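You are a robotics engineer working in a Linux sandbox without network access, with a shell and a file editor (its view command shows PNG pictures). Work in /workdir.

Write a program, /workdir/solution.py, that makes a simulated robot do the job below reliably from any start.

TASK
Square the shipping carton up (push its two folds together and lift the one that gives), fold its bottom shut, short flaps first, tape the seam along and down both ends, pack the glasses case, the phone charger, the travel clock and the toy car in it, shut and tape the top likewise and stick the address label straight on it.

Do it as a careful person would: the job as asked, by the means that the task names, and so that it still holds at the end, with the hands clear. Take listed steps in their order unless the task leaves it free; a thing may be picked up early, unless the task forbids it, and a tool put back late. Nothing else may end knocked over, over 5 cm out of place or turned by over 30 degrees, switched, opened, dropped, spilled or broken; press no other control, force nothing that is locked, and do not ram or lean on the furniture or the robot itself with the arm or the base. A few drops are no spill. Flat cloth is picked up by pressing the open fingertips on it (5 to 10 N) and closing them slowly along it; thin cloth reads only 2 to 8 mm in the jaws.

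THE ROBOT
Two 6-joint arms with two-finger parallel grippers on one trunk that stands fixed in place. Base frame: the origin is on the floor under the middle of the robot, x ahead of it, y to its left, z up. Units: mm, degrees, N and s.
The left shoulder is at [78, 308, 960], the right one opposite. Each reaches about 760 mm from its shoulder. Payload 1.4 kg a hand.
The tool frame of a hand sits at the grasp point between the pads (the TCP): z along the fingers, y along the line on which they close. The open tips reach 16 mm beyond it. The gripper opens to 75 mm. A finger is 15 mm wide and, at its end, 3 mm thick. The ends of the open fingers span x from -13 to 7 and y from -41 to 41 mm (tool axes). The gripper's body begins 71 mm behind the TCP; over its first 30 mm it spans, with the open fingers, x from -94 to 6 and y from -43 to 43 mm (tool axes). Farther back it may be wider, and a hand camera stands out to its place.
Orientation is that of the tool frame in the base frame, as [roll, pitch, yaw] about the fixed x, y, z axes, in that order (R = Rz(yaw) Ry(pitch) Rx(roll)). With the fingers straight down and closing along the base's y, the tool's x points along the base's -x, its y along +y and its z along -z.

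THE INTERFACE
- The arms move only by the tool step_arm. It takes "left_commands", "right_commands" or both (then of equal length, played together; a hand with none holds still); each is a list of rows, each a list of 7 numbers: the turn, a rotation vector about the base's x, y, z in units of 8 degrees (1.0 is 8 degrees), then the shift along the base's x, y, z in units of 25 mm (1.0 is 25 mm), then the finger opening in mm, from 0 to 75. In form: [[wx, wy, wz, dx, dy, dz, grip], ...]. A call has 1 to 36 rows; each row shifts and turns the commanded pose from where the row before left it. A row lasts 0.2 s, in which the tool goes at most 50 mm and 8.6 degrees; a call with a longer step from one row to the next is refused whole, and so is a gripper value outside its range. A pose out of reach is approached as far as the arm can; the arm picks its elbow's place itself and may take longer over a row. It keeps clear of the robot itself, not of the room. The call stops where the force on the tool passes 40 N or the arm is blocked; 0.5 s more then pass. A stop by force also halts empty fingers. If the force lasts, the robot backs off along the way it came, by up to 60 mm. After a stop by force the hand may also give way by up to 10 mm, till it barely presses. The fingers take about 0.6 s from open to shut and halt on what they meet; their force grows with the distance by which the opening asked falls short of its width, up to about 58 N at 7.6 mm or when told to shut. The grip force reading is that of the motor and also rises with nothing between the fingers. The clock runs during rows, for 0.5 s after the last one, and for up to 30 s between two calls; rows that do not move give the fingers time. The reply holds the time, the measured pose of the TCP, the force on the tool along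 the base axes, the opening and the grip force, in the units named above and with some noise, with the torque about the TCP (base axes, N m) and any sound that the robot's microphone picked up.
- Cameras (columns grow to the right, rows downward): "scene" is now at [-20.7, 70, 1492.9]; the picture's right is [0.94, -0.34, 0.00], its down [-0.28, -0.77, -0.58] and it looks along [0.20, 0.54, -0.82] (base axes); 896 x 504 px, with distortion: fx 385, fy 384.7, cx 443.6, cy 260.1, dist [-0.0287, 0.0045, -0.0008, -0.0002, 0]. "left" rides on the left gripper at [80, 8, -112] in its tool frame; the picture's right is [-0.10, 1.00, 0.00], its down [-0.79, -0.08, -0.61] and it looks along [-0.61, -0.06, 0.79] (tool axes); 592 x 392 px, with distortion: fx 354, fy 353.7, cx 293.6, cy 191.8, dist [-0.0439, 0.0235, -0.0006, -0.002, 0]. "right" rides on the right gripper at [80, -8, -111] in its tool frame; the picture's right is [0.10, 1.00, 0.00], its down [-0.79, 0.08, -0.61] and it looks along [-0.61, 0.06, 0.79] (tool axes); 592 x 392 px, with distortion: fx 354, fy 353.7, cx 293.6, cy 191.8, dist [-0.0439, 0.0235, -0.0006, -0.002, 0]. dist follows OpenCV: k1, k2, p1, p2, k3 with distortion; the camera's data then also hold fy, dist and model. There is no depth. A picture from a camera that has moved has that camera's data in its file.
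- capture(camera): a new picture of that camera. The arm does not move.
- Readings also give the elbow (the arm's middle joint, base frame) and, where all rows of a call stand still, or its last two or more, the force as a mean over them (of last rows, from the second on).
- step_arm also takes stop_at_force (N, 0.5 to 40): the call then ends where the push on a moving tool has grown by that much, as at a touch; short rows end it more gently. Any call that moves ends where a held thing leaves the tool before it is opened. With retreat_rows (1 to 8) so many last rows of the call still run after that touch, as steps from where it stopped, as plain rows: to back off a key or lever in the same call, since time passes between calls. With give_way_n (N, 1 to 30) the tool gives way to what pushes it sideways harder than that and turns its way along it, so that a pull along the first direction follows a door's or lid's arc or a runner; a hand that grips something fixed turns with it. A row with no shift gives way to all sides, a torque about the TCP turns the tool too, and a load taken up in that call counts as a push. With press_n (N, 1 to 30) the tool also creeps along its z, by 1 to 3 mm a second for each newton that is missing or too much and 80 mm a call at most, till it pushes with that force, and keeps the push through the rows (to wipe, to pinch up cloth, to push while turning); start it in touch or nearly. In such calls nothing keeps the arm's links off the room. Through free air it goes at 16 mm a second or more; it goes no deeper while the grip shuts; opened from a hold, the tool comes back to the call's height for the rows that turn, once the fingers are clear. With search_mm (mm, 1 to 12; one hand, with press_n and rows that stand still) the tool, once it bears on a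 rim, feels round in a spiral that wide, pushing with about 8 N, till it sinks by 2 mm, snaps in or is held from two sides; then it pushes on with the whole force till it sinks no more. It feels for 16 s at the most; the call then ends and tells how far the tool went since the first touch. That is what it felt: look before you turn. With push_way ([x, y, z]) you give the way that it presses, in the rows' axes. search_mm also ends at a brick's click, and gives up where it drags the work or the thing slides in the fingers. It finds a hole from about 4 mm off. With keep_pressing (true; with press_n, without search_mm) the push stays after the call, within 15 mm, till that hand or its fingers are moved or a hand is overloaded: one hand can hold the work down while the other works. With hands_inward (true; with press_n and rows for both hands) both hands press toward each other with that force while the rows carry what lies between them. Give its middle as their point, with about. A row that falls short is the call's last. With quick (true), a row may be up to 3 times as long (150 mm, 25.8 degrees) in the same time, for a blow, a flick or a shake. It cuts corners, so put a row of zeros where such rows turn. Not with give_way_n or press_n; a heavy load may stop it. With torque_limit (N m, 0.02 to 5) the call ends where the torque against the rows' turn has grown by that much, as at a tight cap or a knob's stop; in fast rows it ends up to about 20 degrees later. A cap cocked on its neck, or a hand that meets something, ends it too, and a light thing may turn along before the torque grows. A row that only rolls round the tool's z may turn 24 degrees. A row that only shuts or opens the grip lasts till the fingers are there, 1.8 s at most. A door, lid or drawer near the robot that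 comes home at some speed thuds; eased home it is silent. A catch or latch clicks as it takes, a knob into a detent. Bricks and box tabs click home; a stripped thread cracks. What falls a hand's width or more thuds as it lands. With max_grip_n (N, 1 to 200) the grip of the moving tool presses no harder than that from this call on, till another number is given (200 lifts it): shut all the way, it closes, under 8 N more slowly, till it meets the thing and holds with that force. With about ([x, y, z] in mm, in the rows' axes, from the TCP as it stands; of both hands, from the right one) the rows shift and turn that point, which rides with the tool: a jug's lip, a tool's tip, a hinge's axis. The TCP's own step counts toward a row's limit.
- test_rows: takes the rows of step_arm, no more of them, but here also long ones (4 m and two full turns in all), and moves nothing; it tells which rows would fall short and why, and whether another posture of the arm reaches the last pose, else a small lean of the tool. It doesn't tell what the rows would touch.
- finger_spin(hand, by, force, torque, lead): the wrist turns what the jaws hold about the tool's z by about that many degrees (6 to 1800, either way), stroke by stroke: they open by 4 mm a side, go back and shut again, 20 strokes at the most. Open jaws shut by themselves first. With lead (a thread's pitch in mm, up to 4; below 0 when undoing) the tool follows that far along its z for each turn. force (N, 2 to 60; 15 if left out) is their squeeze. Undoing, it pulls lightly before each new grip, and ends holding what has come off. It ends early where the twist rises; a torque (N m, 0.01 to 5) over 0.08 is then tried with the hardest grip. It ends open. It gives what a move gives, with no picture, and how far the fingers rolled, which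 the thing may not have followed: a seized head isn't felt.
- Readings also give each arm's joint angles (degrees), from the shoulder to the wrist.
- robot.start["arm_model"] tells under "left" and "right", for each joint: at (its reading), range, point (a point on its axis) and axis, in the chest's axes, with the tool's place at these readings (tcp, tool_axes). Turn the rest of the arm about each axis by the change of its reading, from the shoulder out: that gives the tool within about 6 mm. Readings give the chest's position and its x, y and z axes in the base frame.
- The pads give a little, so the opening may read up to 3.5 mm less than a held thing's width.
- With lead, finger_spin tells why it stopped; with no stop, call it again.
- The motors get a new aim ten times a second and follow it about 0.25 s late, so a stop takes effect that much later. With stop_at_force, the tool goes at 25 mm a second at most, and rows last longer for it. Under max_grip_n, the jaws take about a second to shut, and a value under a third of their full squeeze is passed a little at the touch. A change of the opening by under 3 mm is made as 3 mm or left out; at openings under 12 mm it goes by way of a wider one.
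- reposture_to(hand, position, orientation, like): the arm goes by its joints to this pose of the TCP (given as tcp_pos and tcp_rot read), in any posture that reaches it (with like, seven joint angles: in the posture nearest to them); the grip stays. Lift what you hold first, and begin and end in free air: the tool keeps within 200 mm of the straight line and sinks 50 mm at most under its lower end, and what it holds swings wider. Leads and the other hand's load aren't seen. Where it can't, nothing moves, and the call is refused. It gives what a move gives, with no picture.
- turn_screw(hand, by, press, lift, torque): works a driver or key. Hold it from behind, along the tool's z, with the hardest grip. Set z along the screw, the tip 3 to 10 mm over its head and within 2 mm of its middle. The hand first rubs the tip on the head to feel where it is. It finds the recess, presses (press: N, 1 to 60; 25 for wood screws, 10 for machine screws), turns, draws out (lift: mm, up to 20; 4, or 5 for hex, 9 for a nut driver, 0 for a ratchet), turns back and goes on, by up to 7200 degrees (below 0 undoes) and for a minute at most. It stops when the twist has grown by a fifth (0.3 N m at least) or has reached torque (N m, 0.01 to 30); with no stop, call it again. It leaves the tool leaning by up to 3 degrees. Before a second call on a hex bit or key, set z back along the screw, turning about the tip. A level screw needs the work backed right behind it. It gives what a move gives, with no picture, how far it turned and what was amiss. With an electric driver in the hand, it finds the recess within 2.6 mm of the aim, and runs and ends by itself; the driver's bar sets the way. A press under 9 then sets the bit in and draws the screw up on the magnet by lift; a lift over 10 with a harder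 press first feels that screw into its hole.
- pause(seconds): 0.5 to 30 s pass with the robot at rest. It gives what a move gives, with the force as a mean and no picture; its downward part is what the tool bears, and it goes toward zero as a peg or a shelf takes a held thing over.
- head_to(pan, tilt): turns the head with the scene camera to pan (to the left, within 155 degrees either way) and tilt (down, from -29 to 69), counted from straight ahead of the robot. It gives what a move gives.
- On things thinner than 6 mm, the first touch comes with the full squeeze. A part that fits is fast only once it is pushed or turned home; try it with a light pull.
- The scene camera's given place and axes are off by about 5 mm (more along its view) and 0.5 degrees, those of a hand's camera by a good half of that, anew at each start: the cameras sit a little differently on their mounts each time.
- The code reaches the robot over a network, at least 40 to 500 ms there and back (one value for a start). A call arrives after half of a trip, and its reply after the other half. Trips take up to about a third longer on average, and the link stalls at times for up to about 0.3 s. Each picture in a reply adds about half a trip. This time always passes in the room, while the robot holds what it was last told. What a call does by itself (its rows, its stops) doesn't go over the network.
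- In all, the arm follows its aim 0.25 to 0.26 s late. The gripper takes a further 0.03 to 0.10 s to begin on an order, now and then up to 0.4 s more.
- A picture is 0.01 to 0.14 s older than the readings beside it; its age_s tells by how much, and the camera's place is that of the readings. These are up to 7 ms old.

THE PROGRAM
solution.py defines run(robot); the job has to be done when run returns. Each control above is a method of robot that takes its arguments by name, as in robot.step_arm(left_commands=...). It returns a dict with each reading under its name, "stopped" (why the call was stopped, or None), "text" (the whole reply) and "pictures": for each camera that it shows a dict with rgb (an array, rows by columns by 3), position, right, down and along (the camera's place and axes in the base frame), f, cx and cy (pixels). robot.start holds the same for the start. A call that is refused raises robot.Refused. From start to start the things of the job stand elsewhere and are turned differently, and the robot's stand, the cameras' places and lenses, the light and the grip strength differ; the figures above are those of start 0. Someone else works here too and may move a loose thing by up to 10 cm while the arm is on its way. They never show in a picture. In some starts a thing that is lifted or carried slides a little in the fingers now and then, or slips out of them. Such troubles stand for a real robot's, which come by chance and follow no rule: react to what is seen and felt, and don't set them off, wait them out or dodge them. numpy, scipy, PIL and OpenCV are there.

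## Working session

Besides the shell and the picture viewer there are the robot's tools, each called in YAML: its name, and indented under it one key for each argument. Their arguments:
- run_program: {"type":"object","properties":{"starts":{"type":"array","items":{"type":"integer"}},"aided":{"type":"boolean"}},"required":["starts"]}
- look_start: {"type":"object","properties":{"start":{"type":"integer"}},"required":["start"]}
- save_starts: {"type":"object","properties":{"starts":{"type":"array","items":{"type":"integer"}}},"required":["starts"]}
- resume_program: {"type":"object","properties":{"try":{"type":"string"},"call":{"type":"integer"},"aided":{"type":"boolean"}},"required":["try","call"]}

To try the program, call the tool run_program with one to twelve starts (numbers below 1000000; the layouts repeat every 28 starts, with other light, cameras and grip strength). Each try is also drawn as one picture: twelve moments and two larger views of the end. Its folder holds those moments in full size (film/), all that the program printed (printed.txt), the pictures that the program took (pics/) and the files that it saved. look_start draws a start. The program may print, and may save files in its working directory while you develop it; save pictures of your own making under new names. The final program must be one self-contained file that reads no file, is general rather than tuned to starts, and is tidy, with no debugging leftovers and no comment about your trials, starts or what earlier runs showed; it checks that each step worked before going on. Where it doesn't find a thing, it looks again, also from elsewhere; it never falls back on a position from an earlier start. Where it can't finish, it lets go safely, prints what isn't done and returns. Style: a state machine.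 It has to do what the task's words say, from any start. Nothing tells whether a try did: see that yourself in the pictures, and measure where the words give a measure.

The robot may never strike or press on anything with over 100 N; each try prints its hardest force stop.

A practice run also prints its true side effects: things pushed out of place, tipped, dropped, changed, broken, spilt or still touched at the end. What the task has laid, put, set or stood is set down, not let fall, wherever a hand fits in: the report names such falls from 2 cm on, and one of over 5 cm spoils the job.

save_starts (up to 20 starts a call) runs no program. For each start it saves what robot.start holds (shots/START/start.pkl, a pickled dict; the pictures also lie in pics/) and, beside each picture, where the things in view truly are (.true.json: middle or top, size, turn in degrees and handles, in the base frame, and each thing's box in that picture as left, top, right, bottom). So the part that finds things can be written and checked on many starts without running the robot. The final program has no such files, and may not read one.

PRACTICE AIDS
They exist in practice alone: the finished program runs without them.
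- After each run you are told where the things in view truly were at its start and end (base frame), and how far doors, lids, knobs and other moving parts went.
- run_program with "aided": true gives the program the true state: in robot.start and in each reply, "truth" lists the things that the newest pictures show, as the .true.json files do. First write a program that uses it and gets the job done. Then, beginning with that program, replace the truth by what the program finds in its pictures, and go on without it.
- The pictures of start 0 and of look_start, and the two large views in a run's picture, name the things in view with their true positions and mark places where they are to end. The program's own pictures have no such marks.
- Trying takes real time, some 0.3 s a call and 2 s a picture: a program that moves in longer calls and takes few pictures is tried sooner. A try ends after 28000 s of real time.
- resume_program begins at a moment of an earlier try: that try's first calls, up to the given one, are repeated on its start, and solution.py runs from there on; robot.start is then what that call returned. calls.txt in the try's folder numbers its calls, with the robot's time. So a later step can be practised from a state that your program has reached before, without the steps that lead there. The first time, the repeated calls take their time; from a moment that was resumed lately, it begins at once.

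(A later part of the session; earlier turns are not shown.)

```bash
cd /workdir && cat src/e_things.py
```

```text
# ---------------------------------------------------------------- the things

LENGTH, WIDTH, BOARD, FLAP, SLOT = 220.0, 150.0, 3.7, 76.0, 6.0
LONG_HINGE, SHORT_HINGE = 50.7, 46.8             # from the middle of the walls
LEAFLET_LEAN = 33.0

SHAPES = {
    'table': Blocks(upright((0, 0, -1), (1200, 820, 2))),
    'leaflet': Blocks((rot(X, -LEAFLET_LEAN) @ Z * 148.5, rot(X, -LEAFLET_LEAN), (210, 1, 148.5))),
    'tray': Blocks(upright((0, 0, 13), (240, 200, 2))),
    'feeder': Blocks(upright((0, 10, 37), (120, 100, 74))),
    'label': Blocks(upright((0, 0, 74.5), (76, 114, 1))),
    'gun': Blocks(upright((-90, -17, 29), (125, 20, 30)),
                  *(upright((35, 8, 29), (108, 21.5, 50), yaw) for yaw in np.arange(0, 180, 22.5))),
    'case': rounded((0, 0, 22), vec(145, 54, 36), 9),
    'charger': Blocks(upright((0, 0, 31), (30, 42, 2))),
    'clock': rounded((0, 0, 32), vec(56, 28, 56), 5),
    'car': Blocks(upright((0, 0, 22), (30, 75, 15)), upright((0, 7, 35), (26, 38, 12))),
}
# What is in the arms' way, where that is more; nothing is known of the room on either side of the table.
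BULK = {
    'table': Blocks(upright((-700, -200, 0), (200, 1600, 2000)), upright((700, -200, 0), (200, 1600, 2000))),
    'tray': Blocks(upright((0, 0, 7), (240, 200, 14))),
    'gun': SHAPES['gun'] + Blocks(upright((115, -30, 29), (82, 70, 58)), upright((35, -5, 29), (130, 90, 58))),
    'charger': Blocks(upright((0, 0, 18), (30, 42, 28))),
    'car': Blocks(upright((0, 0, 23), (40, 76, 38))),
}
CUES = {'carton': brownness, 'table': colour, 'leaflet': whiteness, 'tray': colour, 'feeder': darkness,
        'label': whiteness, 'gun': brownness, 'case': leather, 'charger': whiteness, 'clock': tealness, 'car': redness}
# The scores from which a match in a view of the whole table is beyond doubt.
CONVINCING = dict.fromkeys(CUES, 0.52) | {'clock': 0.42, 'leaflet': 0.48, 'charger': 0.72, 'label': 0.7}


@dataclass
class Thing:
    """A rigid thing on the table."""
    name: str
    centre: np.ndarray
    yaw: float = 0.0

    @cached_property
    def R(self):
        return rot(Z, self.yaw)

    @property
    def blocks(self):
        return SHAPES[self.name].placed(self.centre, self.R)

    @property
    def bulk(self):
        return BULK[self.name].placed(self.centre, self.R) if self.name in BULK else self.blocks

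    @property
    def place(self):
        return vec(*self.centre[:2], self.yaw)

    def at(self, place):
        return replace(self, centre=on_table(place), yaw=place[2])

    def point(self, *local):
        return self.centre + self.R @ local

    def moved(self, shift, turn=0.0):
        return replace(self, centre=self.centre + shift, yaw=self.yaw + turn)


@dataclass
class Flap:
    """The hinge of a flap: its middle, the ways along it, into the carton and up the open flap, and its length."""
    hinge: np.ndarray
    along: np.ndarray
    inward: np.ndarray
    up: np.ndarray
    length: float

    def radial(self, angle):
        return self.up * cos(angle) + self.inward * sin(angle)

    def normal(self, angle):
        """The way that the flap's outer face looks."""
        return self.radial(angle - 90)

    def point(self, angle, radius, off=0.0, along=0.0):
        return self.hinge + self.radial(angle) * radius + self.normal(angle) * off + self.along * along

    def block(self, angle):
        return (self.point(angle, FLAP / 2), np.transpose([self.along, self.normal(angle), self.radial(angle)]),
                (self.length / 2, BOARD / 2, FLAP / 2))


@dataclass
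class Carton(Thing):
    """The carton. Its centre is the spot of the table under its middle, and its x runs along its length.

    Its walls make the angle corner with each other. Its sides count from the end at +x to the left;
    upper and lower hold their flaps' angles. A lying carton's upper flaps point to its -y.
    """
    lying: bool = True
    corner: float = 2.0
    upper: tuple = (0, 0, 0, 0)
    lower: tuple = (0, 0, 0, 0)

    @cached_property
    def frame(self):
        """The middle of the walls, and axes with z toward the upper flaps."""
        if self.lying:
            return self.centre + Z * (BOARD + WIDTH / 2 * sin(self.corner)), self.R @ rot(X, 90)
        return self.centre + Z * (LONG_HINGE + (BOARD / 2 if any(self.lower) else FLAP)), self.R

    def flap(self, side, end=1):
        middle, R = self.frame
        length, width = R[:, 0] * LENGTH, R @ heading(self.corner) * WIDTH
        out, along = ((length, width), (width, -length), (-length, -width), (-width, length))[side]
        inward, up = cross(R[:, 2], unit(along)), R[:, 2] * end
        hinge = middle + out / 2 - inward * BOARD / 2 + up * (LONG_HINGE if side % 2 else SHORT_HINGE)
        return Flap(hinge, unit(along), inward, up, norm(along) - SLOT)

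    @cached_property
    def blocks(self):
        blocks = []
        for side in range(4):
            upper, lower = self.flap(side), self.flap(side, -1)
            blocks += [upper.block(self.upper[side]), lower.block(self.lower[side]),
                       ((upper.hinge + lower.hinge) / 2, np.transpose([upper.along, upper.inward, upper.up]),
                        ((upper.length + SLOT) / 2, BOARD / 2, norm(upper.hinge - lower.hinge) / 2))]
        return Blocks(*blocks)

    @property
    def slack(self):
        """Whether the walls are up, but free to swing out of square."""
        return self.corner > 10 and not any(self.lower) and max(self.upper) < 60

    def with_flap(self, side, angle):
        return replace(self, upper=(*self.upper[:side], angle, *self.upper[side + 1:]))

    def opened(self, corner):
        """The lying carton with its walls swung up, and its lowest wall where it was."""
        return replace(self, corner=corner).moved(self.R[:, 0] * WIDTH / 2 * (cos(corner) - cos(self.corner)))

    def end_for_end(self):
        """The same standing carton, with its sides counted from the other end."""
        upper, lower = (angles[2:] + angles[:2] for angles in (self.upper, self.lower))
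        return replace(self, yaw=self.yaw + (180 if self.yaw < -50 else -180), upper=upper, lower=lower)

    def tipped(self):
        """The carton after a quarter turn that takes its top to its +y."""
        if self.lying:
            return replace(self, lying=False)
        upper, lower = (tuple(angles[side] for side in (0, 3, 2, 1)) for angles in (self.lower, self.upper))
        return replace(self, lying=True, upper=upper, lower=lower, corner=180 - self.corner)

    def on_way(self, goal, share, lift):
        """The carton in the hands, part of the way to a goal; to one a quarter turn on, it rolls over an edge."""
        middle = self.frame[0] + (goal.frame[0] - self.frame[0]) * share
        turn = rot(Z, (goal.yaw - self.yaw) * share)
        held = replace(self, corner=self.corner + (goal.corner - self.corner) * share)
        if goal.lying != self.lying:
            first, last = self.frame[0] - self.centre, goal.frame[0] - goal.centre
            edge, last_edge = self.centre + self.R[:, 1] * last[2], goal.centre - goal.R[:, 1] * first[2]
            turn = turn @ rot(self.R[:, 0], -90 * share)
            middle = edge + (last_edge - edge) * min(1, 2 * share) + turn @ (self.frame[0] - edge)
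        held.frame = (middle + Z * lift, turn @ self.frame[1])
        return held


def on_table(point):
    return vec(point[0], point[1], TABLE_TOP)


def inside_edge(table, points):
    """How far some points all stay inside the table's front edge."""
    return SHAPES['table'].half[0, 1] + dot(points - table.centre, table.R[:, 1]).min()


def refine(view, thing, cue, reaches=(5, 3, 2), covers=Blocks()):
    """A thing's exact place, from a near guess, and the share of its outline that shows there."""
    def placed(changes):
        return thing.moved(vec(*changes[:2], 0), changes[2])

    spacing = max(3.0, thing.blocks.half.max() / 30)
    changes, shares = fit_edges(lambda changes: [(view, placed(changes).blocks)], [cue], vec(15, 15, 8),
                                reaches, spacing, covers)
    return placed(changes), shares[0]


def search(view, thing, seeds, radius, yaws, stride=5.0):
    """The best match of a thing near any of the seeds, with its score."""
    cue = CUES[thing.name](view)
    score, found = max((scan(view, cue, replace(thing, centre=on_table(seed)), radius, yaws, stride)
                        for seed in seeds), key=lambda match: match[0])
    return score, refine(view, found, cue, (stride + 1, 3, 2))[0]


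def has_moved(view, thing):
    """Whether a thing shows clearly better somewhere else than at its place."""
    cue = cardboard(view) if thing.name == 'carton' else CUES[thing.name](view)
    here, elsewhere = (scan(view, cue, thing, radius, thing.yaw + vec(0, 180), 6)[0] for radius in (6, 108))
    return elsewhere > max(here + 0.13, 0.47)


def match_carton(view, guess, radius, turn):
    """The carton's place and shape near a guess, and the share of its outline that shows there."""
    cue = cardboard(view)
    sprung = [10 < angle < 89.5 for angle in guess.upper]

    def fitted(carton, flaps, reaches):
        def changed(by):
            shaped = replace(carton, corner=carton.corner + by[3], upper=tuple(carton.upper + by[4:8]))
            return shaped.moved(vec(*by[:2], 0), by[2])

        def model(by):
            bent = changed(by)
            frame, bent = bent.frame, replace(bent, lower=tuple(carton.lower + by[8:]))
            bent.frame = frame
            return [(view, bent.blocks)]

        on_flaps = not carton.lying and not any(carton.lower)
        spread = vec(15, 15, 8, 10 * carton.slack, *flaps * vec(*sprung), *[flaps * on_flaps] * 4) + 0.001
        changes, shares = fit_edges(model, [cue], spread, reaches)
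        return changed(changes), shares[0]

    corners = [corner for corner in range(18, 125, 14) if abs(corner - guess.corner) < 2.5 * turn]
    yaws = guess.yaw + np.arange(-turn, turn + 1, 6)
    matches = sorted((scan(view, cue, replace(guess, corner=corner), radius, yaws, 9)
                      for corner in (corners if guess.slack else [guess.corner])), key=lambda match: -match[0])
    carton = max((fitted(match, 0, (8, 5, 3)) for _, match in matches[:3]), key=lambda fit: fit[1])[0]
    for side in (3, 1, 0, 2):
        if sprung[side]:
            carton = max((carton.with_flap(side, angle) for angle in range(-6, 90, 4)),
                         key=lambda other: evidence(view, cue, other.blocks) - abs(other.upper[side] - guess.upper[side]) / 8)
    return fitted(carton, 3, (4, 3, 2))


def survey(view):
    """All things on the table as one view shows them, each with the score of its match."""
    found = {}

    def find(thing, seeds, radius, yaws, stride):
        found[thing.name] = search(view, thing, seeds, radius, yaws, stride)
        return found[thing.name][1]

    carton = find(Carton('carton', NONE), blobs(view, brownness(view), 750, 300), 48, range(0, 180, 4), 8)
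    find(Thing('gun', NONE), blobs(view, redness(view), 790, 110, 3), 56, range(0, 360, 8), 8)
    clock = find(Thing('clock', NONE), blobs(view, tealness(view), 780, 50, 3), 15, range(0, 180, 8), 3)
    case = find(Thing('case', NONE), [clock.centre], 160, range(0, 180, 6), 5)
    find(Thing('car', NONE), [clock.centre], 160, range(0, 180, 8), 4)
    tray = find(Thing('tray', NONE), [(clock.centre + case.centre) / 2], 45, range(0, 180, 2), 3)
    find(Thing('charger', NONE), [tray.centre], 110, range(0, 180, 10), 4)
    print_closed = cv2.morphologyEx(whiteness(view), cv2.MORPH_CLOSE, np.ones((5, 5)))
    label = find(Thing('label', NONE), blobs(view, print_closed, 815, 80, 12), 20, range(0, 180, 5), 4)
    find(Thing('feeder', NONE), [label.centre], 36, [label.yaw, label.yaw - 180], 4)
    leaflet = find(Thing('leaflet', NONE), [carton.centre + X * 200], 320, range(-150, -30, 3), 8)
    find(Thing('table', NONE), [leaflet.centre], 120, leaflet.yaw + np.arange(-15, 15), 6)
    found['carton'] = found['carton'][0], min((carton, carton.moved(NONE, -180)), key=lambda c: slot_light(view, c))
    return found


def slot_light(view, carton):
    """How light a view is where a flat carton has its two dark slots."""
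    slots = [carton.flap(1, end).point(0, radius, BOARD / 2, LENGTH / 2 + aside)
             for end in (1, -1) for radius in range(10, 70, 5) for aside in range(-6, 7)]
    return sample(whiteness(view), view.project(np.array(slots))).reshape(-1, 13).min(axis=1).mean()


def tape_shows(view, points, across):
    """At which points the card has the tape's deeper colour, against the card on either side."""
    patches = points[:, None] + across * vec(-44, -38, 38, 44, -12, -6, 6, 12)[:, None]
    tints = sample(brownness(view), view.project(patches))[..., 0]
    return np.median(tints[:, 4:], axis=1) - np.median(tints[:, :4], axis=1) > 0.4


def handle_end(view):
    """How far the gun's handle stands up in the jaws, in degrees, by where the hand's camera shows its corner."""
    crimson = cv2.GaussianBlur(view.light @ vec(1, -2, 1), (0, 0), 3) > 0.5
    _, parts, sizes, _ = cv2.connectedComponentsWithStats(crimson.astype(np.uint8))
    if sizes[1:, cv2.CC_STAT_AREA].max(initial=0) < 4000:
        raise Setback('the tape gun is not in the hand')
    rows, columns = np.nonzero(parts == 1 + sizes[1:, cv2.CC_STAT_AREA].argmax())
    return rows[np.argsort(2 * columns - rows)[:200]].mean() / (0.059 * view.K[1, 1])


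def prong_lines(view, charger):
    """How clearly fine lines show where a charger has its prongs."""
    patch = np.array([[charger.point(x, y, 18) for x in range(-10, 11)] for y in range(26, 36, 2)])
    return abs(np.diff(sample(view.light, view.project(patch))[..., 1].mean(axis=0), 2)).mean()
```

```bash
cd /workdir && cat src/f_moves.py
```

```text
# ---------------------------------------------------------------- how the hands may do each step
# Each function here gives, for one or both hands, the ways among which the planner chooses.

CAMERA_AT = vec(80, 0, -112)                     # in the tool's axes
CLEAR_SIGHT = unit(vec(-0.38, 0, 0.92))          # where a hand camera looks past the fingers
GENTLE = 20.0                                    # the grip on the goods
PIN = Z * -13                                    # the push that holds the flat carton down
SQUEEZE = 11.0                                   # with which the hands carry the carton between them
INNER, OUTER = 1, -1                             # the fingers of a hand that stands astride a wall
# The stages of a way along which the carton is taken: the share of the way, and the lift.
STAGES = (0, 0), (0, 10), (0.25, 10), (0.5, 10), (0.75, 10), (1, 10), (1, 0)
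# The leading fingertip's way in creasing a short flap: inside the hinge, below it, and the jaws' opening.
DEEP_CREASE = (42, 25, 60), (32, 42, 40), (27, 44, 30), (18, 44, 19), (27, 44, 34)
SHALLOW_CREASE = (44, 18, 66), (42, 28, 58), (40, 33, 52), (38, 35, 48), (42, 28, 56)
# The stages of folding a long flap: its angle, the push that it takes, and the jaws' opening.
LONG_FOLD = (0, 2, 48), (12, 5.5, 48), (22, 7.5, 48), (34, 7.5, 48), (46, 7.5, 44), (60, 8, 38), (75, 8, 28), (90, 9, 22)


def dragging(carton, goal, crosswise):
    """Both hands press on the flat carton and slide it."""
    clear = 30 + WIDTH * sin(carton.corner)

    def path(side, apart, across, lean, toward, roll):
        R = axes(leaning(heading(toward), lean), heading(toward + roll))
        spot = Z * 11 + (X * across * 3.5 + Y * side * apart * 0.7 if crosswise else Y * across - X * side * apart)
        begin, end = (at.centre + times(at.R, spot) for at in (carton, goal))
        pull = 3 * (end - begin) / (norm(end - begin)[..., None] + 10)
        return [Aim(point, rot(Z, at.yaw - carton.yaw) @ R, TIP, push, 0)
                for at, point, push in ((carton, begin + Z * clear, NONE), (carton, begin, Z * -6), (goal, end, pull - Z * 6),
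                                        (goal, end, Z * -2), (goal, end + Z * clear, NONE))]

    return {hand: Ways(partial(path, SIDE[hand]), (80, 120, 150), (-35, 0, 35), (0, 0, 40), (-70, 0, 70),
                       (90, 180, 270)) for hand in HANDS}


def pin(carton, depth, aside, lean=28.0, twist=0.0):
    """Shut fingertips on the strip of the flat carton's lower layer that shows in front of the short flap."""
    u, v, _ = carton.R.T
    z = leaning(v, lean) + u * sin(aside)
    return Aim(carton.flap(3).point(0, FLAP - depth, -BOARD / 2, 15), rot(z, twist) @ axes(z, -u), TIP, grip=0)


def on_fold(carton, corner, force, lean, aside, last_lean, last_aside, twist):
    """An open hand's lower fingertip behind the right fold, when the walls have opened so far."""
    u, v, _ = carton.R.T
    foot = carton.point((LENGTH - WIDTH * cos(carton.corner)) / 2, -28, 2)
    out = (WIDTH - 3) * cos(corner) + max(0, corner - 60) * 0.25
    up = WIDTH * sin(corner) - min(corner / 4, 13)
    share = np.clip((corner - 40) / 95, 0, 1)
    z = leaning(-u, lean + (last_lean - lean) * share) + v * sin(aside + (last_aside - aside) * share)
    return Aim(foot + u * out + Z * up, rot(z, twist * share) @ axes(z, -v), TIP - Y * 38,
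               force * (Z * cos(corner) / 4 - u), 75)


def squaring(carton, table, obstacles):
    """The left hand holds the lower layer down, the right pushes its fold toward the other and lifts it."""
    opened = {corner: carton.opened(corner).blocks for corner in (22, 50, 90, 122)}

    def left(aside, lean, twist):
        deep = pin(carton, lean / 4, aside, lean, twist).by(push=PIN)
        return [pin(carton, -16, aside), pin(carton, 5, aside).by(near=opened[22], push=PIN),
                pin(carton, 0, aside, lean, twist), *(deep.by(near=opened[corner]) for corner in (50, 90, 122)), deep]

    def right(*stance):
        fold = {corner: on_fold(carton, corner, 3, *stance) for corner in (0, *opened, 150)}
        return [fold[0].by(carton.R[:, 0] * 16), fold[22], fold[0],
                *(fold[corner].by(near=opened[corner]) for corner in (50, 90, 122)), fold[150]]

    spots = np.array([left(0, 0, 0)[0].point, right(0, 0, 0, 0, 0)[0].point])
    room = min(inside_edge(table, spots) + 3, obstacles.gaps(opened[122].balls()).min() + 6)
    return {'left': Ways(left, (-10, 0, 35), (32, 46, 55), (-25, 0, 25), room=room),
            'right': Ways(right, (18, 25, 40), (-10, 0, 35), (20, 35, 75), (-25, 0, 45), (-40, 0, 40), fuss=8)}


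def carrying(carton, goal, left, from_above):
    """The jaws stand astride two edges, and the outer pads hold the stiff carton by two opposite walls.

    In a quarter turn the hands go along for the first half; then the carton pivots between the pads.
    """
    pivot = 45 * (goal.lying != carton.lying)

    def path(side, inward, pitch, face):
        depth = np.clip(75 * sin(inward) * cos(abs(pitch) + pivot / 2) - 14, 20, 42)

        def hold(share, lift, off=0.0):
            held, slope = carton.on_way(goal, share, lift), pitch + pivot * min(0.5, 1.5 - 2 * share)
            wall, away = held.flap(side), -Z if carton.lying else -held.flap(left).along
            away, down, half = (-wall.up, -away, LONG_HINGE) if from_above else (away, -wall.up, wall.length / 2 + SLOT)
            ahead = away * cos(slope) + down * sin(slope)
            R = axes(ahead * cos(inward) + wall.inward * sin(inward), cross(ahead, wall.inward) * np.sign(face))
            middle = (wall.hinge + held.flap(side, -1).hinge) / 2
            return Aim(middle - wall.inward * (BOARD / 2 + off) + away * (depth - half), R, TIP + Y * 37.5 * np.sign(face),
                       wall.inward * (0 if off else SQUEEZE), 75, held.blocks)

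        return [hold(0, 0, 30), hold(0, 0, 3), *(hold(*stage) for stage in STAGES), hold(1, -4), hold(1, 0, 3), hold(1, 0, 25)]

    return {hand: Ways(partial(path, side), (28 + pivot / 3, 45 + pivot / 5, 65), (pivot * 0.7 - 45, 0, 45 - pivot * 0.7), (-1, 0.01, 1))
            for hand, side in zip(HANDS, (left, (left + 2) % 4))}


def means_of_moving(carton, goal):
    """The holds by which the carton can be taken to a goal."""
    if carton.corner < 25:
        return [dragging(carton, goal, crosswise) for crosswise in (False, True)]
    if goal.lying and not carton.slack:
        return [carrying(carton, goal, 2, False)]
    if carton.lying:
        return [pinching(carton, goal, **{hand: 1}) for hand in HANDS]
    lefts = [side for side in range(4) if carton.flap(side).inward[1] + goal.flap(side).inward[1] < -0.6]
    pinches = [pinching(carton, goal, left=left, right=(left + 2) % 4)
               for left in lefts if max(carton.upper[left % 2::2]) < 15]
    return pinches + [carrying(carton, goal, left, above) for left in lefts for above in (False, True) if not carton.slack]


def towing(carton, goal):
    """One hand draws the standing carton along by an open flap."""
    return [pinching(carton, goal, **{hand: side}) for hand in HANDS for side in range(4)
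            if not carton.lying and max(carton.upper) < 15]


def tipping(carton):
    return means_of_moving(carton, carton.tipped())


def pinching(carton, goal, **sides):
    """Each hand pinches the open flap on a side; so they take the carton to its goal."""
    def path(side, along, slant, face, first_bend, last_bend):
        def hold(share, lift, grip=0, back=0.0):
            held = carton.on_way(goal, share, lift)
            flap, bend = held.flap(side), carton.upper[side] + first_bend + (last_bend - first_bend) * share
            R = axes(flap.along * sin(slant) - flap.radial(bend) * cos(slant), flap.along * np.sign(face))
            return Aim(flap.point(bend, 58 + back, 0, along), R, grip=grip, near=held.blocks if grip else Blocks())

        return [hold(0, 0, 56, 45), hold(0, 0, 56), hold(0, 0), *(hold(*stage) for stage in STAGES),
                hold(1, 0, 40), hold(1, 0, 40, 42)]

    spread, bend = (45, 14) if carton.lying else (85, 5) if 1 in sides.values() else (30, 5)
    return {hand: Ways(partial(path, side), (-spread, 0, spread), (-55, 0, 55), (-1, 0.01, 1), *[(-bend, 0, bend)] * 2)
            for hand, side in sides.items()}


def with_flaps(carton, **angles):
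    """The carton with its upper flaps at these angles: short and long, or far and near for one long flap."""
    names = (('short',), ('far', 'long'), ('short',), ('near', 'long'))
    return replace(carton, upper=tuple(next((angles[name] for name in own if name in angles), old)
                                       for own, old in zip(names, carton.upper)))


def fingertip(flap, into, across, face, near, point, push=NONE, grip=75, finger=INNER):
    """An aim for one fingertip of a hand that leans into the carton over a flap's hinge, and closes across it."""
    closing = flap.radial(90 - into)
    z = times(rot(closing, across), flap.radial(180 - into))
    at = TIP + Y * np.sign(face) * finger * grip / 2
    return Aim(point, axes(z, cross(closing * np.sign(face), z)), at, push, grip, near)


def folding_short(carton):
    """An open hand's leading finger folds a short flap in; astride the wall, the jaws then crease it beyond flat."""
    near = with_flaps(carton, short=170).blocks

    def path(side, *stance):
        flap = carton.flap(side)
        tip = partial(fingertip, flap, *stance, near)
        crease = SHALLOW_CREASE if side == 0 and any(carton.lower) else DEEP_CREASE
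        return [tip(flap.point(0, 61, 28)),
                *(tip(flap.point(angle, 61 - angle / 9, 4), flap.normal(angle) * -min(2 + angle / 6, 5))
                  for angle in range(0, 91, 15)),
                *(tip(flap.point(90, inside, -below), Z * -4, grip) for inside, below, grip in crease),
                tip(flap.point(90, 42, -25), grip=64), tip(flap.point(90, 45, 30)), tip(flap.point(90, -30, 45))]

    return {hand: Ways(partial(path, side), (0, 12, 22), (-50, 0, 50), (-1, 0.01, 1))
            for hand, side in zip(HANDS, (2, 0))}


def folding_long(carton):
    """Each hand in turn folds a long flap with its outer pad, while the other backs the opposite side.

    So that the carton does not tip, the left hand keeps its own flap down as it backs its side.
    On the packed carton one short flap is creased less, and the right hand keeps that down.
    """
    packed = any(carton.lower)
    shut = with_flaps(carton, short=95, long=90).blocks
    thrusts = [force * cos(angle) for angle, force, _ in LONG_FOLD]

    def path(side, into, across, face):
        flap, first = carton.flap(side), min(carton.upper[side], 50)
        along = 50.0 * packed * (side - 2)

        def tip(angle, radius, off, grip):
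            return fingertip(flap, into, across, face, shut + Blocks(flap.block(angle)),
                             flap.point(angle, radius, off, along), NONE, grip, OUTER)

        above, astride, released = tip(first, 88, 16, 48), tip(first, 64, 16, 48), tip(60, 60, 8, 26)
        fold = [tip(max(angle, first), 64, 2, grip).by(push=flap.normal(angle) * -force)
                for angle, force, grip in LONG_FOLD]
        fold = [astride, *fold, released, released.by(Z * 40)]
        if side == 1:
            on = fingertip(flap, into, across, face, shut, flap.point(90, 31, 2, along), grip=46)
            backing = [on.by(flap.inward * 9, push=flap.inward * thrust, brace=Z * -11) for thrust in thrusts]
            return [above, *fold, on.by(Z * 50), on.by(brace=Z * -8), *backing, on.by(Z * 20), on.by(Z * 50)]
        on = tip(first, 30, 7, 35)
        if packed:
            on = fingertip(flap, 6, across, face, on.near, flap.point(90, 24, 0, along + 5), grip=36)
            above = on.by(Z * 92)
        backing = [on.by(flap.inward * 9 - Z * 3, push=flap.inward * thrust, brace=Z * -3 * packed) for thrust in thrusts]
        return [above, on, *backing, on, on.by(Z * 30), astride, *fold]

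    return {hand: Ways(partial(path, side), (24 - 6 * side, 30 - 5 * side, 36), (-40, 0, 40), (-1, 0.01, 1))
            for hand, side in zip(HANDS, (1, 3))}


# The tape gun in the left hand, whose fingers slant along the handle toward the roller.
GUN_HOLD, GUN_AXES = vec(-55, -17, 29), axes(leaning(X, 42), -X)
GUN_BALLS = np.array([(*vec(35, 8, 29) + 30 * heading(angle), 30) for angle in range(0, 360, 60)]
                     + [(x, y, z, 13) for x, y in ((143, -52), (125, -30), (105, -5)) for z in (13, 45)]
                     + [(x, -17, 29, 17) for x in range(-140, -20, 25)]
                     + [(x, -34 - x / 10, 3, 5) for x in range(-30, 120, 36)], float)
GUN = Load(4.1, (vec(25, -2, 29) - GUN_HOLD) @ GUN_AXES, carried(GUN_BALLS, -GUN_HOLD @ GUN_AXES, GUN_AXES.T))
ROLLER = (vec(143, -52, 29) - GUN_HOLD) @ GUN_AXES
# The roller's way: along the seam and above it, the handle's lean ahead, and the push ahead and down.
# On the end wall the gun is tilted back till its blade cuts.
STROKE = ((-88, 10, 56, 1.5, 8), (-100, 14, 56, 0, 0), (-132, 12, 56, 0, 0), (-132, -26, 56, 0, 0),
          (-122, -26, 56, -6, 0), (-122, -56, 56, -6, 1), (-124, -58, 45, -7, 0), (-128, -58, 32, -7, 0),
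          (-145, -54, 38, 0, 0), (-145, 20, 42, 0, 0))


def on_seam(carton, along, up):
    return carton.frame[0] + carton.R[:, 0] * along + Z * (LONG_HINGE + BOARD / 2 + up)


def fetching(gun):
    """The left hand comes down on the handle of the lying gun."""
    def path(ahead, rise):
        grasp = Aim(gun.point(*GUN_HOLD), gun.R @ GUN_AXES, grip=60)
        return [grasp.by(gun.R[:, 0] * ahead + Z * rise), grasp]

    return {'left': Ways(path, (-20, 0, 60), (45, 60, 70))}


def rolling(carton, along, up, lean, forward, down):
    """The gun with its roller at a place by the seam, on its way toward the robot."""
    ahead, across = -carton.R[:, 0], -carton.R[:, 1]
    return Aim(on_seam(carton, along, up), axes(across, leaning(-ahead, lean)) @ GUN_AXES, ROLLER,
               ahead * forward - Z * down, 0)


def taping(carton, droop=0.0):
    """The right hand holds the near flap down; the roller shuts the far one and lays tape to the near end and down it."""
    shut = with_flaps(carton, short=90, long=90)
    far, near = shut.flap(1), shut.flap(3)

    def gun(lean):
        landing = [rolling(shut, 22, up, lean, 0, down).by(far.point(max(angle, carton.upper[1]), FLAP) - far.point(90, FLAP))
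                   for angle, up, down in ((45, 35, 0), (45, 15, 0), (60, 12, 4), (75, 12, 6), (90, 12, 11))]
        aims = landing[:1] * 4 + landing + [rolling(shut, *stage) for stage in STROKE + STROKE[-1:]]
        return [aim.by(R=aim.R @ rot(Y, -droop), at=rot(Y, droop) @ aim.at) for aim in aims]

    def holder(along, lean, toward, roll):
        R = axes(leaning(heading(carton.yaw + toward), lean), heading(roll))
        aims = [Aim(near.point(angle, 45, off, along), R, TIP, near.normal(angle) * -force, 0,
                    shut.blocks + Blocks(near.block(angle), far.block(45)))
                for angle, off, force in ((45, 25, 0), (48, 5, 1), (62, 5, 3), (76, 5, 6), (90, 3, 14), (90, 25, 0))]
        return aims[:-1] + aims[-2:-1] * (4 + len(STROKE)) + aims[-1:]

    return {'left': Ways(gun, (40, 48, 58), load=GUN),
            'right': Ways(holder, (0, 60, 92), (0, 10, 55), (30, 90, 200), (90, 200, 330))}


def peering(hand, point, carton):
    """A hand's camera looks down on a point, as steeply as may be."""
    def path(tilt_x, tilt_y, roll, distance):
        R = axes(X * sin(tilt_x) + Y * sin(tilt_y) - Z, heading(roll)) @ axes(CLEAR_SIGHT, X).T
        return [Aim(point, R, CAMERA_AT + CLEAR_SIGHT * distance, grip=75, near=carton.blocks)]

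    return {hand: Ways(path, (-30, 0, 30), (-30, 0, 30), (0, 180, 360), (200, 230, 330))}


@dataclass
class Stowage:
    """How a good is packed."""
    place: tuple                                 # in the carton
    turn: float                                  # against the carton
    width: float                                 # in the jaws
    leeway: float                                # how far off its middle they may hold it
    slope: float                                 # how steeply it may come down without toppling


GOODS = {'charger': Stowage((-45, 31), 90, 30, 9, 36), 'car': Stowage((64, 33), 90, 32, 5, 20),
         'case': Stowage((22, -29), 0, 54, 48, 12), 'clock': Stowage((1, 35), 90, 56, 0, 16)}


def stowed(carton, name):
    return Thing(name, carton.point(*GOODS[name].place, 2 * BOARD - 4), carton.yaw + GOODS[name].turn)


def packing(carton, good, others, packed):
    """The right hand takes a good from among others and stands it in the carton.

    It leans to fit between the flaps, so the good may come down on one edge first.
    """
    stowage, goal = GOODS[good.name], stowed(carton, good.name)
    inside = sum((stowed(carton, name).bulk for name in packed), carton.blocks)
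    along, across = heading(-stowage.turn), heading(90 - stowage.turn)
    outline = SHAPES[good.name].balls(10)[:, :3]
    half_length, height = (outline @ along).max(), max(29, outline[:, 2].max() - 14)

    def path(face, ends, lean, tilt, pitch, pick_tilt, off, higher, stretch):
        R = axes(leaning(along, lean - pitch), along * face)
        at = times(np.swapaxes(R, -1, -2), -along * off - Z * (height + higher))
        pick = Aim(good.centre + Z * 4, rot(Z, good.yaw + ends) @ R, at)
        pick = Aim(pick.tcp, rot(Z, good.yaw + ends) @ rot(along, pick_tilt) @ R, grip=min(stowage.width + 18, 70), near=others)
        R = goal.R @ rot(across, -pitch) @ R
        rise = abs(sin(tilt)) * stowage.width / 2 + abs(sin(pitch)) * half_length
        place = Aim(goal.centre + Z * rise, rot(carton.R[:, 0], tilt) @ R, at, grip=stowage.width + 8, near=inside)
        return [pick.by(Z * 20 - pick.R[..., 2] * 35), pick, place, place.by(Z * 110),
                place.by(Z * 184 - carton.R[:, 1] * max(0, y), R=rot(sideways, stretch) @ R)]

    (x, y), slope, sideways = stowage.place, stowage.slope, cross(carton.centre - Chain('right').foot, Z)
    return [{'right': Ways(partial(path, face, ends), x / 2.2 + vec(-1, 0, 1) * (16 + stowage.leeway / 4), y / 3 + vec(-6, 0, 6), (-slope, 0, slope),
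                           (-25, 0, 25), vec(-1, x / 70, 1) * stowage.leeway, (-2, 0, 2), (0, 15, 35), fuss=20)}
            for face in (1, -1) for ends in (0, 180)[:1 + (good.name != 'charger')]]


def on_label(label, slant, pitch, face):
    """Fingertips that close from above and below on the label's free end."""
    ahead = heading(label.yaw + 90 + slant)
    R = axes(leaning(ahead, 90 - pitch), cross(ahead, Z) * np.sign(face))
    return Aim(label.point(0, -46, 75) + label.R[:, 0] * 27 * sin(slant), R, Z * 10, grip=30)


def label_on(carton, ends, aside):
    """The label in its place: along the seam, with its free end toward one end of the carton."""
    top = on_seam(carton, -42 * np.sign(ends), 0) + carton.R[:, 1] * aside
    return Thing('label', top - Z * 75, carton.yaw - 90 * np.sign(ends))


def dab(label, x, y, lean, toward, roll):
    """Shut fingertips that press on a spot of the label."""
    return Aim(label.point(x, y, 75), axes(leaning(heading(toward), lean), heading(roll)), TIP, Z * -8, 0)


def labelling(carton, label):
    """The right hand draws the label off the feeder and brings it to the carton, where the left presses it on."""
    def ways(goal):
        def right(slant, pitch, face):
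            hold = on_label(label, slant, pitch, face)
            laid = on_label(goal, slant, pitch + 4, face).by(Z * 7, grip=0, near=carton.blocks)
            return [hold.by(hold.R[..., 2] * vec(-35, -35, 0)), hold, hold.by(label.R[:, 1] * -15 + Z * 100, grip=0),
                    laid.by(Z * 60), laid, laid.by(laid.R[..., 2] * -45, grip=14)]

        def left(*stance):
            press = dab(goal, 0, 18, *stance).by(near=carton.blocks)
            return [press.by(Z * 55, push=NONE)] * 4 + [press] * 2

        return {'right': Ways(right, (-90, 0, 90), (2, 8, 20), (-1, 0.01, 1)),
                'left': Ways(left, (0, 8, 45), (-120, -45, 30), (60, 180, 300))}

    return [ways(label_on(carton, ends, -28 * np.sign(carton.R[0, 1]))) for ends in (1, -1)]


def smoothing(label):
    """A hand dabs the laid label all over."""
    def path(*stance):
        dabs = [dab(label, x * way, y, *stance)
                for y, way in ((46, 1), (23, -1), (0, 1), (-23, -1), (-46, 1)) for x in (-25, 0, 25)]
        clear = [press.by(Z * 9, push=NONE) for press in dabs]
        return [clear[0].by(Z * 30), *itertools.chain(*zip(clear, dabs, dabs, clear)), clear[-1].by(Z * 30)]

    return [{hand: Ways(path, (0, 0, 20), (-120, 0, 120), (60, 180, 300))} for hand in HANDS]
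```

```bash
cd /workdir && cat dev/all.py && cat dev/L && cat dev/cf.py && cat dev/pics.py && cat dev/ed.py
```

```text
# the program's sources in one namespace
import glob,sys,pickle,json,time
open('/tmp/prog.py','w').write('\n\n'.join(open(f).read() for f in sorted(glob.glob('/workdir/src/*.py')))+'\nSTOP=FILM=[];RESUME=None;TRUTH=0\n'+open('/workdir/dev/hooks.py').read())
exec(compile(open('/tmp/prog.py').read(),'/tmp/prog.py','exec')); Dev.log=sys.stdout
class Pic(dict):
    def __getitem__(s,k): v=dict.__getitem__(s,k); return cv2.imdecode(v,1) if k=='rgb' and v.ndim<3 else v
def shots(run):
    f=open(run+'/shots.pkl','rb'); out=[]
    try:
        while 1: e=list(pickle.load(f)); e[2]=Pic(e[2]); out.append(e)
    except EOFError: return out
class Fake:
    class Refused(Exception): pass
    start=pickle.load(open('/workdir/shots/27/start.pkl','rb'))
    def capture(s,camera): return {'pictures':{camera:s.pic}}
def job_at(d,pic=None):
    j=Dev.job=Job(Fake()); thaw(j,copy.deepcopy(d)); j.robot.pic=pic; return j
def job_of(pattern): return job_at(pickle.load(open(sorted(glob.glob('/workdir/runs/'+pattern))[-1],'rb'))[2])
np.set_printoptions(precision=1,suppress=True,linewidth=200)
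def draw(im,view,blocks,col=(0,255,0),k=1,sp=4):
    o=Outline(view,blocks,sp); P=o.points(blocks)
    for (x,y),s in zip((view.project(P)+.5)*k-.5,view.shows(P)):
        if abs(x)<1e4 and abs(y)<1e4: cv2.circle(im,(round(x),round(y)),0,col if s else (255,0,255),-1)
def big(rgb,k=1): return cv2.resize(np.ascontiguousarray(rgb[...,::-1]),None,fx=k,fy=k,interpolation=cv2.INTER_CUBIC)
def tile(ims,cols,out='/tmp/m.png'):
    ims=list(ims)
    while len(ims)%cols: ims.append(ims[0]*0)
    cv2.imwrite(out,np.vstack([np.hstack(ims[i:i+cols]) for i in range(0,len(ims),cols)]))
TRUE={'tray':'lost property tray','feeder':'label feeder','label':'address label','gun':'red tape gun','case':'glasses case','charger':'phone charger','clock':'travel clock','car':'toy car'}

def layouts(pat='05[12]_*'):
    for run in sorted(glob.glob('/workdir/runs/'+pat),key=lambda r:int(r.split('start')[1])):
        s=int(run.split('start')[1]); f='/workdir/runs/layout%02d.pkl'%s
        if not os.path.exists(f):
            S=shots(run); j=job_at(S[-1][3]); T={t['name']:t for e in S[::-1] for t in e[4]}
            for n,t in TRUE.items():
                if t in T: j.things[n]=Thing(n,on_table(T[t]['centre']),T[t]['yaw'])
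            pickle.dump({n:(t.centre,t.yaw) for n,t in j.things.items()},open(f,'wb'))
    for f in sorted(glob.glob('/workdir/runs/layout*.pkl')):
        j=Dev.job=Job(Fake()); j.things={n:(Carton if n=='carton' else Thing)(n,*t) for n,t in pickle.load(open(f,'rb')).items()}
        for a in j.body.arms.values(): a.q=PARKED.copy(); a.forget()
        yield int(f[-6:-4]),j
def brief(ch): return ' '.join('%s %.0f/%.0f %s'%(h[0],c.room,c.merit,c.numbers.round().astype(int)) for h,c in ch.items())
def where(c): return '(%.0f %.0f %.0f)'%(*c.centre[:2],c.yaw)
def why(j,ch,ob):
    out=[]
    for h,c in ch.items():
        arm=j.body.arms[h]; L=[]
        for k,a in enumerate(c.aims):
            q=arm.joints(a); b=arm.balls(q,a.grip,c.ways.load)
            for n,v in (('lo',(q-Q_LOW)*(3,3,.9,3,3,3)),('hi',(Q_HIGH-q)*3),('near',a.near.gaps(b[:len(LEEWAY)])+LEEWAY),('tab',TABLE.gaps(b[:len(LEEWAY)])+LEEWAY),('ob',ob.gaps(b)+5*(b[:,3]<18)))+((('arm',gaps_between(b,ch[OTHER[h]].balls[k])-6),) if len(ch)>1 else ()):
                L.append((v.min(),n,v.argmin(),k))
        L.sort(); seen=[]
        for v,n,i,k in L:
            if n not in [s[1] for s in seen] and v<25 and len(seen)<3: seen.append((v,n,i,k))
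        out.append('%s%s '%(h[0],c.numbers.round().astype(int))+' '.join('%.0f:%s%d@%d'%s for s in seen))
    return ' | '.join(out)
def mock_at(n,state): return job_at(pickle.load(open('/tmp/mock_%d_%s.pkl'%(n,state),'rb')))
def topview(j,*extra,k=.4,arms=None):
    im=np.full((int(1100*k),int(1500*k),3),255,np.uint8); P=lambda p:(int((750-p[1])*k),int((1000-p[0])*k))
    def box(B,col):
        for b in B.balls(6): cv2.circle(im,P(b),0,col,-1)
    box(TRUNK,(0,0,0))
    for n,t in j.things.items(): box(t.blocks if n=='table' else t.bulk,(0,100,200) if n=='carton' else (120,120,120))
    for c in extra: box(c.blocks,(0,170,0))
    for B in arms or []:
        for b in B: cv2.circle(im,P(b),max(1,int(b[3]*k)),(255,0,0),1)
    return im
#!/bin/bash
cat $(ls -d /workdir/runs/[0-9]*${1:+start$1}/ | tail -1)log.txt | cut -c1-${2:-170}
# cf.py run width cols size calls... : scene pictures cropped round the carton (size in px); a-b[/step] gives ranges
exec(open('/workdir/dev/all.py').read())
S={e[0]:e for e in shots(sorted(glob.glob('/workdir/runs/'+sys.argv[1]))[-1])}; ims=[]; W=int(sys.argv[2]); w=int(sys.argv[4]); N=[]
for a in sys.argv[5:]:
    m=re.match(r'(\d+)-(\d+)/?(\d*)',a); N+=[n for n in S if int(m[1])<=n<=int(m[2]) and S[n][1]=='scene'][::int(m[3] or 1)] if m else [int(a)]
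for n in N:
    im=S[n][2]['rgb']
    if S[n][1]=='scene':
        v=View(S[n][2],np.zeros((0,4))); c=v.project(S[n][3]['job']['things']['carton'].frame[0]+Z*60); im=cv2.getRectSubPix(im,(w,w*3//4),tuple(map(float,c)))
    im=cv2.resize(big(im),(W,W*3//4),interpolation=cv2.INTER_CUBIC); cv2.putText(im,str(n),(3,14),0,.5,(0,255,255)); ims.append(im)
tile(ims,int(sys.argv[3]))
# pics.py run scale cols call:x0,y0,x1,y1 ... : pictures that a run took, cropped
exec(open('/workdir/dev/all.py').read())
S={e[0]:e for e in shots(sorted(glob.glob('/workdir/runs/'+sys.argv[1]))[-1])}; ims=[]; W=int(sys.argv[2])
for a in sys.argv[4:]:
    n,*c=map(int,a.replace(':',',').split(',')); im=S[n][2]['rgb']
    if c: im=im[c[1]:c[1]+c[2]*2//3,c[0]:c[0]+c[2]]
    im=cv2.resize(big(im),(W,W*2//3),interpolation=cv2.INTER_CUBIC); cv2.putText(im,str(n),(3,14),0,.5,(0,255,255)); ims.append(im)
tile(ims,int(sys.argv[3]))
import glob
def sub(f,*pairs):
    f=f if '/' in f else glob.glob('/workdir/src/*%s*.py'%f)[0]; s=open(f).read()
    for a,b in zip(pairs[::2],pairs[1::2]):
        assert s.count(a)==1,(f,a,s.count(a)); s=s.replace(a,b)
    open(f,'w').write(s)
def put(f,text,after=None):
    """replace (or add) each def/class in text, at its indentation"""
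    import re
    f=f if '/' in f else glob.glob('/workdir/src/*%s*.py'%f)[0]; L=open(f).read().rstrip('\n').split('\n')
    N=text.strip('\n').split('\n'); ind=len(N[0])-len(N[0].lstrip())
    def spans(L):
        out={}
        for i,l in enumerate(L):
            m=re.match(' {%d}(def|class) (\\w+)'%ind,l)
            if m:
                a=i
                while a and L[a-1].strip().startswith('@'): a-=1
                b=i+1
                while b<len(L) and (not L[b].strip() or len(L[b])-len(L[b].lstrip())>ind): b+=1
                while not L[b-1].strip(): b-=1
                out.setdefault(m[2],[]).append((a,b))
        return out
    for name,((a,b),) in spans(N).items():
        S=spans(L)
        if name in S: assert len(S[name])==1,name; (c,d),=S[name]; L[c:d]=N[a:b]
        else: d=S[after][-1][1] if after else len(L); L[d:d]=['']*(1 if ind else 2)+N[a:b]
        after=name
    open(f,'w').write('\n'.join(L)+'\n')
```

```bash
cd /workdir && cat dev/hooks.py && tail -30 runs/091_start43/log.txt | cut -c1-200
```

```text
# appended to the sources in development builds: logging, saving and resuming
import pickle,time,traceback,os
np.set_printoptions(precision=1,suppress=True,linewidth=220)
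class Dev: truth=None; log=None; n=0; t=0; T={}; job=None; shots=None; tn={}
def say(*a):
    if Dev.log is None: Dev.log=open('log.txt','w')
    print(*[('%.1f'%x if isinstance(x,float) else x) for x in a],file=Dev.log,flush=True)
class Spy:
    def __init__(s,robot): s.r=robot; s.start=robot.start; s.Refused=robot.Refused
    def __getattr__(s,name):
        def call(**k):
            Dev.n+=1; r=getattr(s.r,name)(**k); Dev.t=r.get('time_s',Dev.t); Dev.truth=r.get('truth')
            for t in r.get('truth') or []: n=t['name'].replace('shipping carton','C'); Dev.T[n]=t; Dev.tn[n]=Dev.n
            odd=[l[:260] for l in r['text'].split('\n') if l and not l.startswith(('taken','stops so far','time_s','chest','head p','left joints allow','right joints allow')+tuple(h+'_'+k for h in HANDS for k in ('tcp','force:','wrist','width','gripper_f','joint','elbow','mean')))]
            if odd: say('  >>',Dev.n,*odd)
            if name=='capture':
                Dev.shots=Dev.shots or open('shots.pkl','wb'); c=k['camera']
                pickle.dump((Dev.n,c,dict(r['pictures'][c],rgb=cv2.imencode('.png',np.asarray(r['pictures'][c]['rgb'],np.uint8))[1]),freeze(),r.get('truth'),[f.name for f in traceback.extract_stack()[-9:-2]],Dev.state),Dev.shots); Dev.shots.flush()
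            return r
        return call
def freeze():
    j=Dev.job; return dict(arms=j.body.arms,eyes={k:v for k,v in j.eyes.__dict__.items() if k not in('robot','body')},job={k:v for k,v in j.__dict__.items() if k not in('robot','body','eyes')})
def thaw(j,d):
    for h in HANDS: j.body.arms[h].__dict__.update(d['arms'][h].__dict__)
    j.eyes.__dict__.update(d['eyes']); j.__dict__.update(d['job'])
def truth():
    T={n:t for n,t in Dev.T.items() if Dev.tn[n]==Dev.n}
    return ' '.join('%s=%.0f'%(''.join('k' if w=='back' else w[0] for w in n.split()[1:]),t['now']) for n,t in sorted(T.items()) if 'now' in t and abs(t['now'])>2.5 and abs(t['now']-90.5)>1.5 and n not in('C back wall','C left wall'))+(' C=%d,%d,%d/%d/%d'%(*T['C']['centre'],T['C']['yaw'],T['C']['tilt']) if 'C' in T else '')+''.join(' %s=%s'%(n,{k:v for k,v in t.items() if k not in('name','box','handles')}) for n,t in T.items() if 'tape' in n and 'gun' not in n)+gun_error(T)+''.join(' %s=%d,%d,%d/%d/%d'%(n.split()[1],*t['centre'],t['yaw'],t['tilt']) for n,t in T.items() if n in('glasses case','phone charger','travel clock','toy car','address label') and Dev.state in('pack','stick_label','smooth_label') and moved(n,t))
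def moved(n,t,last={}):
    m=norm(last.get(n,NONE)-t['centre'])>1; last[n]=vec(*t['centre']); return m
def gun_error(T):
    a=Dev.job.body.left; t=T.get('red tape gun')
    if not t or a.load.weight<3: return ''
    h=a.here(-GUN_HOLD@GUN_AXES); return ' G%s'%((t['centre']-h.point-(h.R@GUN_AXES.T)[:,2]*29)).round()
_move=Body.move
def move(self,left=None,right=None,**k):
    st=[f.name for f in traceback.extract_stack()[-7:-1] if f.name!='move']; P=[[p] if isinstance(p,Aim) else list(p or []) for p in (left,right)]; left,right=P
    if max(map(len,P))>1 and 'follow' not in st and any(n in st for n in FILM):
        for i in range(max(map(len,P))):
            r=move(self,*[p and p[min(i,len(p)-1)] for p in P],**k)
            if r: break
        return r
    r=_move(self,left,right,**k)
    if 'follow' not in st and 'settle' not in st:
        say('%d %s'%(Dev.n,[n for n in st if n not in('go','reach')][-1][:4]),*['%s %d,%d,%d p%.0f w%.0f'%(a.hand[0],*a.miss().round(),norm(a.aim.push),a.width) for a,p in zip(self.arms.values(),(left,right)) if p],truth())
        if FILM and any(n in st for n in FILM): [self.robot.capture(camera=c) for c in ('scene','right','left') if c=='scene' or c in FILM]
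    return r
Body.move=move
_corr=Arm.correct; _settle=Body.settle
def corr(a): Dev.sl.append('%s%.1f'%(a.hand[0],norm(a.miss()))); _corr(a)
def settle(b,*h,**k):
    Dev.sl=[]; _settle(b,*h,**k); print(Dev.n,Dev.state,*Dev.sl,'=',*['%.1f'%norm(b.arms[x].miss()) for x in h],file=open('settle.txt','a'))
Arm.correct=corr; Body.settle=settle; Dev.state=''
def tell(c): return '(%.0f %.0f %.1f) %s c%.0f %s'%(*c.centre[:2],c.yaw,'LS'[not c.lying],c.corner,np.round(c.upper).astype(int))
_match=match_carton
def match_carton(view,g,*a):
    c,sh=_match(view,g,*a); e=''
    if Dev.tn.get('C')==Dev.n: k=1 if any(c.lower) else 3; e='err %s %.1f'%(((c.flap(k).hinge+c.flap(k,-1).hinge)/2-Dev.T['C']['centre']).round(),c.yaw-Dev.T['C']['yaw'])
    say('  seen',Dev.n,tell(g),'->',tell(c),'%.2f'%sh,e,truth().split(' C=')[0]); return c,sh
_search=search
def search(view,t,*a,**k):
    sc,f=_search(view,t,*a,**k)
    if Dev.n>50: say('  found',Dev.n,t.name,'%.2f'%sc,(f.centre-t.centre)[:2],'%.0f'%(f.yaw-t.yaw))
    return sc,f
_fe=fit_edges
def fit_edges(m,cues,*a,**k):
    r=_fe(m,cues,*a,**k)
    if len(cues)>5: say('  shares',*['%.0f'%(100*s) for s in np.percentile(r[1],(0,25,50))])
    return r
_sv=survey
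def survey(v): r=_sv(v); say('  survey',*['%s %.2f'%(n,s) for n,(s,t) in r.items() if s<CONVINCING[n]+.06]); return r
_he=handle_end
def handle_end(v): r=_he(v); say('  handle',float(r)); return r
_ts=tape_shows
def tape_shows(*a): r=_ts(*a); say('  tape',''.join('.#'[int(x)] for x in r)); return r
def brief(ch): return ' '.join('%s %.0f/%.0f %s'%(h[0],c.room,c.merit,c.numbers.round().astype(int)) for h,c in ch.items())
def spy(cls,name,show):
    f=getattr(cls,name)
    def g(*a,**k): r=f(*a,**k); say('  '+name,show(r)); return r
    setattr(cls,name,g)
spy(Job,'plan',brief); spy(Body,'feel',lambda r:[round(float(v.sum()),1) for v in r.values()])
Aim.brace=NONE
def register():
    import sys,types
    m=sys.modules.setdefault('prog',types.ModuleType('prog'))
    for c in (Chain,Arm,Aim,Load,Thing,Carton,Blocks,View,Flap): c.__module__='prog'; setattr(m,c.__name__,c)
register()
def run(robot):
    robot=Spy(robot)
    if 'left_tcp_pos' not in robot.start: robot.start=robot.pause(seconds=0.5)
    job=Dev.job=Job(robot); state=job.look_round
    if RESUME:
        off=lambda s:sum(norm(s[2]['arms'][h].reading[0]-job.body.arms[h].reading[0]) for h in HANDS)
        n,name,d=st=min((pickle.load(open(f,'rb')) for f in RESUME),key=off); say('resumed',n,name,float(off(st))); [a.__dict__.update(adrift=True) for a in job.body.arms.values()]; thaw(job,d); Dev.n+=n; exec(SET); state=getattr(job,FIRST or name,None) or job.next_state()
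    fails=0
    while state and state.__name__ not in STOP:
        job.in_a_row=fails; Dev.state=state.__name__; pickle.dump((Dev.n,state.__name__,freeze()),open('s%04d_%s.pkl'%(Dev.n,state.__name__),'wb')); say('==',state.__name__,Dev.n,'t',Dev.t,'cpu',time.process_time())
        try: state(); fails*=state==job.recover; state=job.next_state()
        except Exception as e:
            say(traceback.format_exc()[-700:] if not isinstance(e,Setback) else 'SETBACK %s %s'%(e,[f.name for f in traceback.extract_tb(e.__traceback__)][1:])); print(Dev.n,state.__name__,str(e)[:50]); fails+=1; job.setbacks+=1; state=job.recover
            if fails>=STRICT or not isinstance(e,Setback): return
    name=state.__name__ if state else 'end'; pickle.dump((Dev.n,name,freeze()),open('s%04d_%s.pkl'%(Dev.n,name),'wb')); say('== stop',name,Dev.n,Dev.t)
    try: 'extra' in globals() and extra(job)
    except Exception as e: say(traceback.format_exc()[-700:]); print('extra failed',e)
  plan r 25/24 [  7   5  95 238]
  found 773 label 0.12 [ -9.2 -22.7] -9
  found 773 label 0.38 [  -2.1 -103.6] -304
  found 775 label 0.56 [  13. -120.] -39
  plan r 25/24 [  5   2  95 228]
  found 781 label 0.40 [ 15.  -11.1] 0
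  found 781 label 0.56 [-67.  -45.3] -27
  plan r 25/24 [  2   3 112 228]
  found 784 label 0.52 [-14.6  -8.4] -0
  plan r 20/17 [61 12  0] l 25/25 [  8 -45 180]
787 stic r 1,0,1 p0 w30  C=557,170,792/-36/90 label=564,-78,750/-58/7
788 set_ r 2,1,2 p0 w0  C=557,170,792/-36/90
789 stic r 2,1,2 p0 w0  C=557,170,792/-36/90
792 stic r 0,0,-3 p0 w0  C=557,170,792/-36/90
794 stic r 0,1,0 p0 w0  C=557,170,792/-36/90
SETBACK the label is not in the hand ['stick_label']
== recover 795 t 2258.8 cpu 489.2
796 back l 3,0,-3 p0 w60  C=557,170,792/-36/90
797 back r 0,1,1 p0 w0  C=557,170,792/-36/90
  seen 799 (511 108 -35.1) S c90 [90 90 90 90] -> (511 108 -35.2) S c90 [90 90 90 90] 0.97 err [-2.  1.  1.] 0.8 
== stick_label 799 t 2268.6 cpu 489.5
  plan r 25/24 [  2   2 115 227]
  found 805 label 0.49 [-1.9 -3. ] -0
  plan r 20/17 [61 12  0] l 25/25 [  8 -45 180]
809 stic r 1,-1,3 p0 w30  C=557,170,792/-36/90
811 set_ r 0,0,-1 p0 w0  C=557,170,792/-36/90
812 stic r -1,1,1 p0 w0  C=557,170,792/-36/90
815 stic r 1,0,-2 p0 w0  C=557,170,792/-36/90
816 stic r 1,-1,-1 p0 w0  C=557,170,792/-36/90
SETBACK the label is not in the hand ['stick_label']
```

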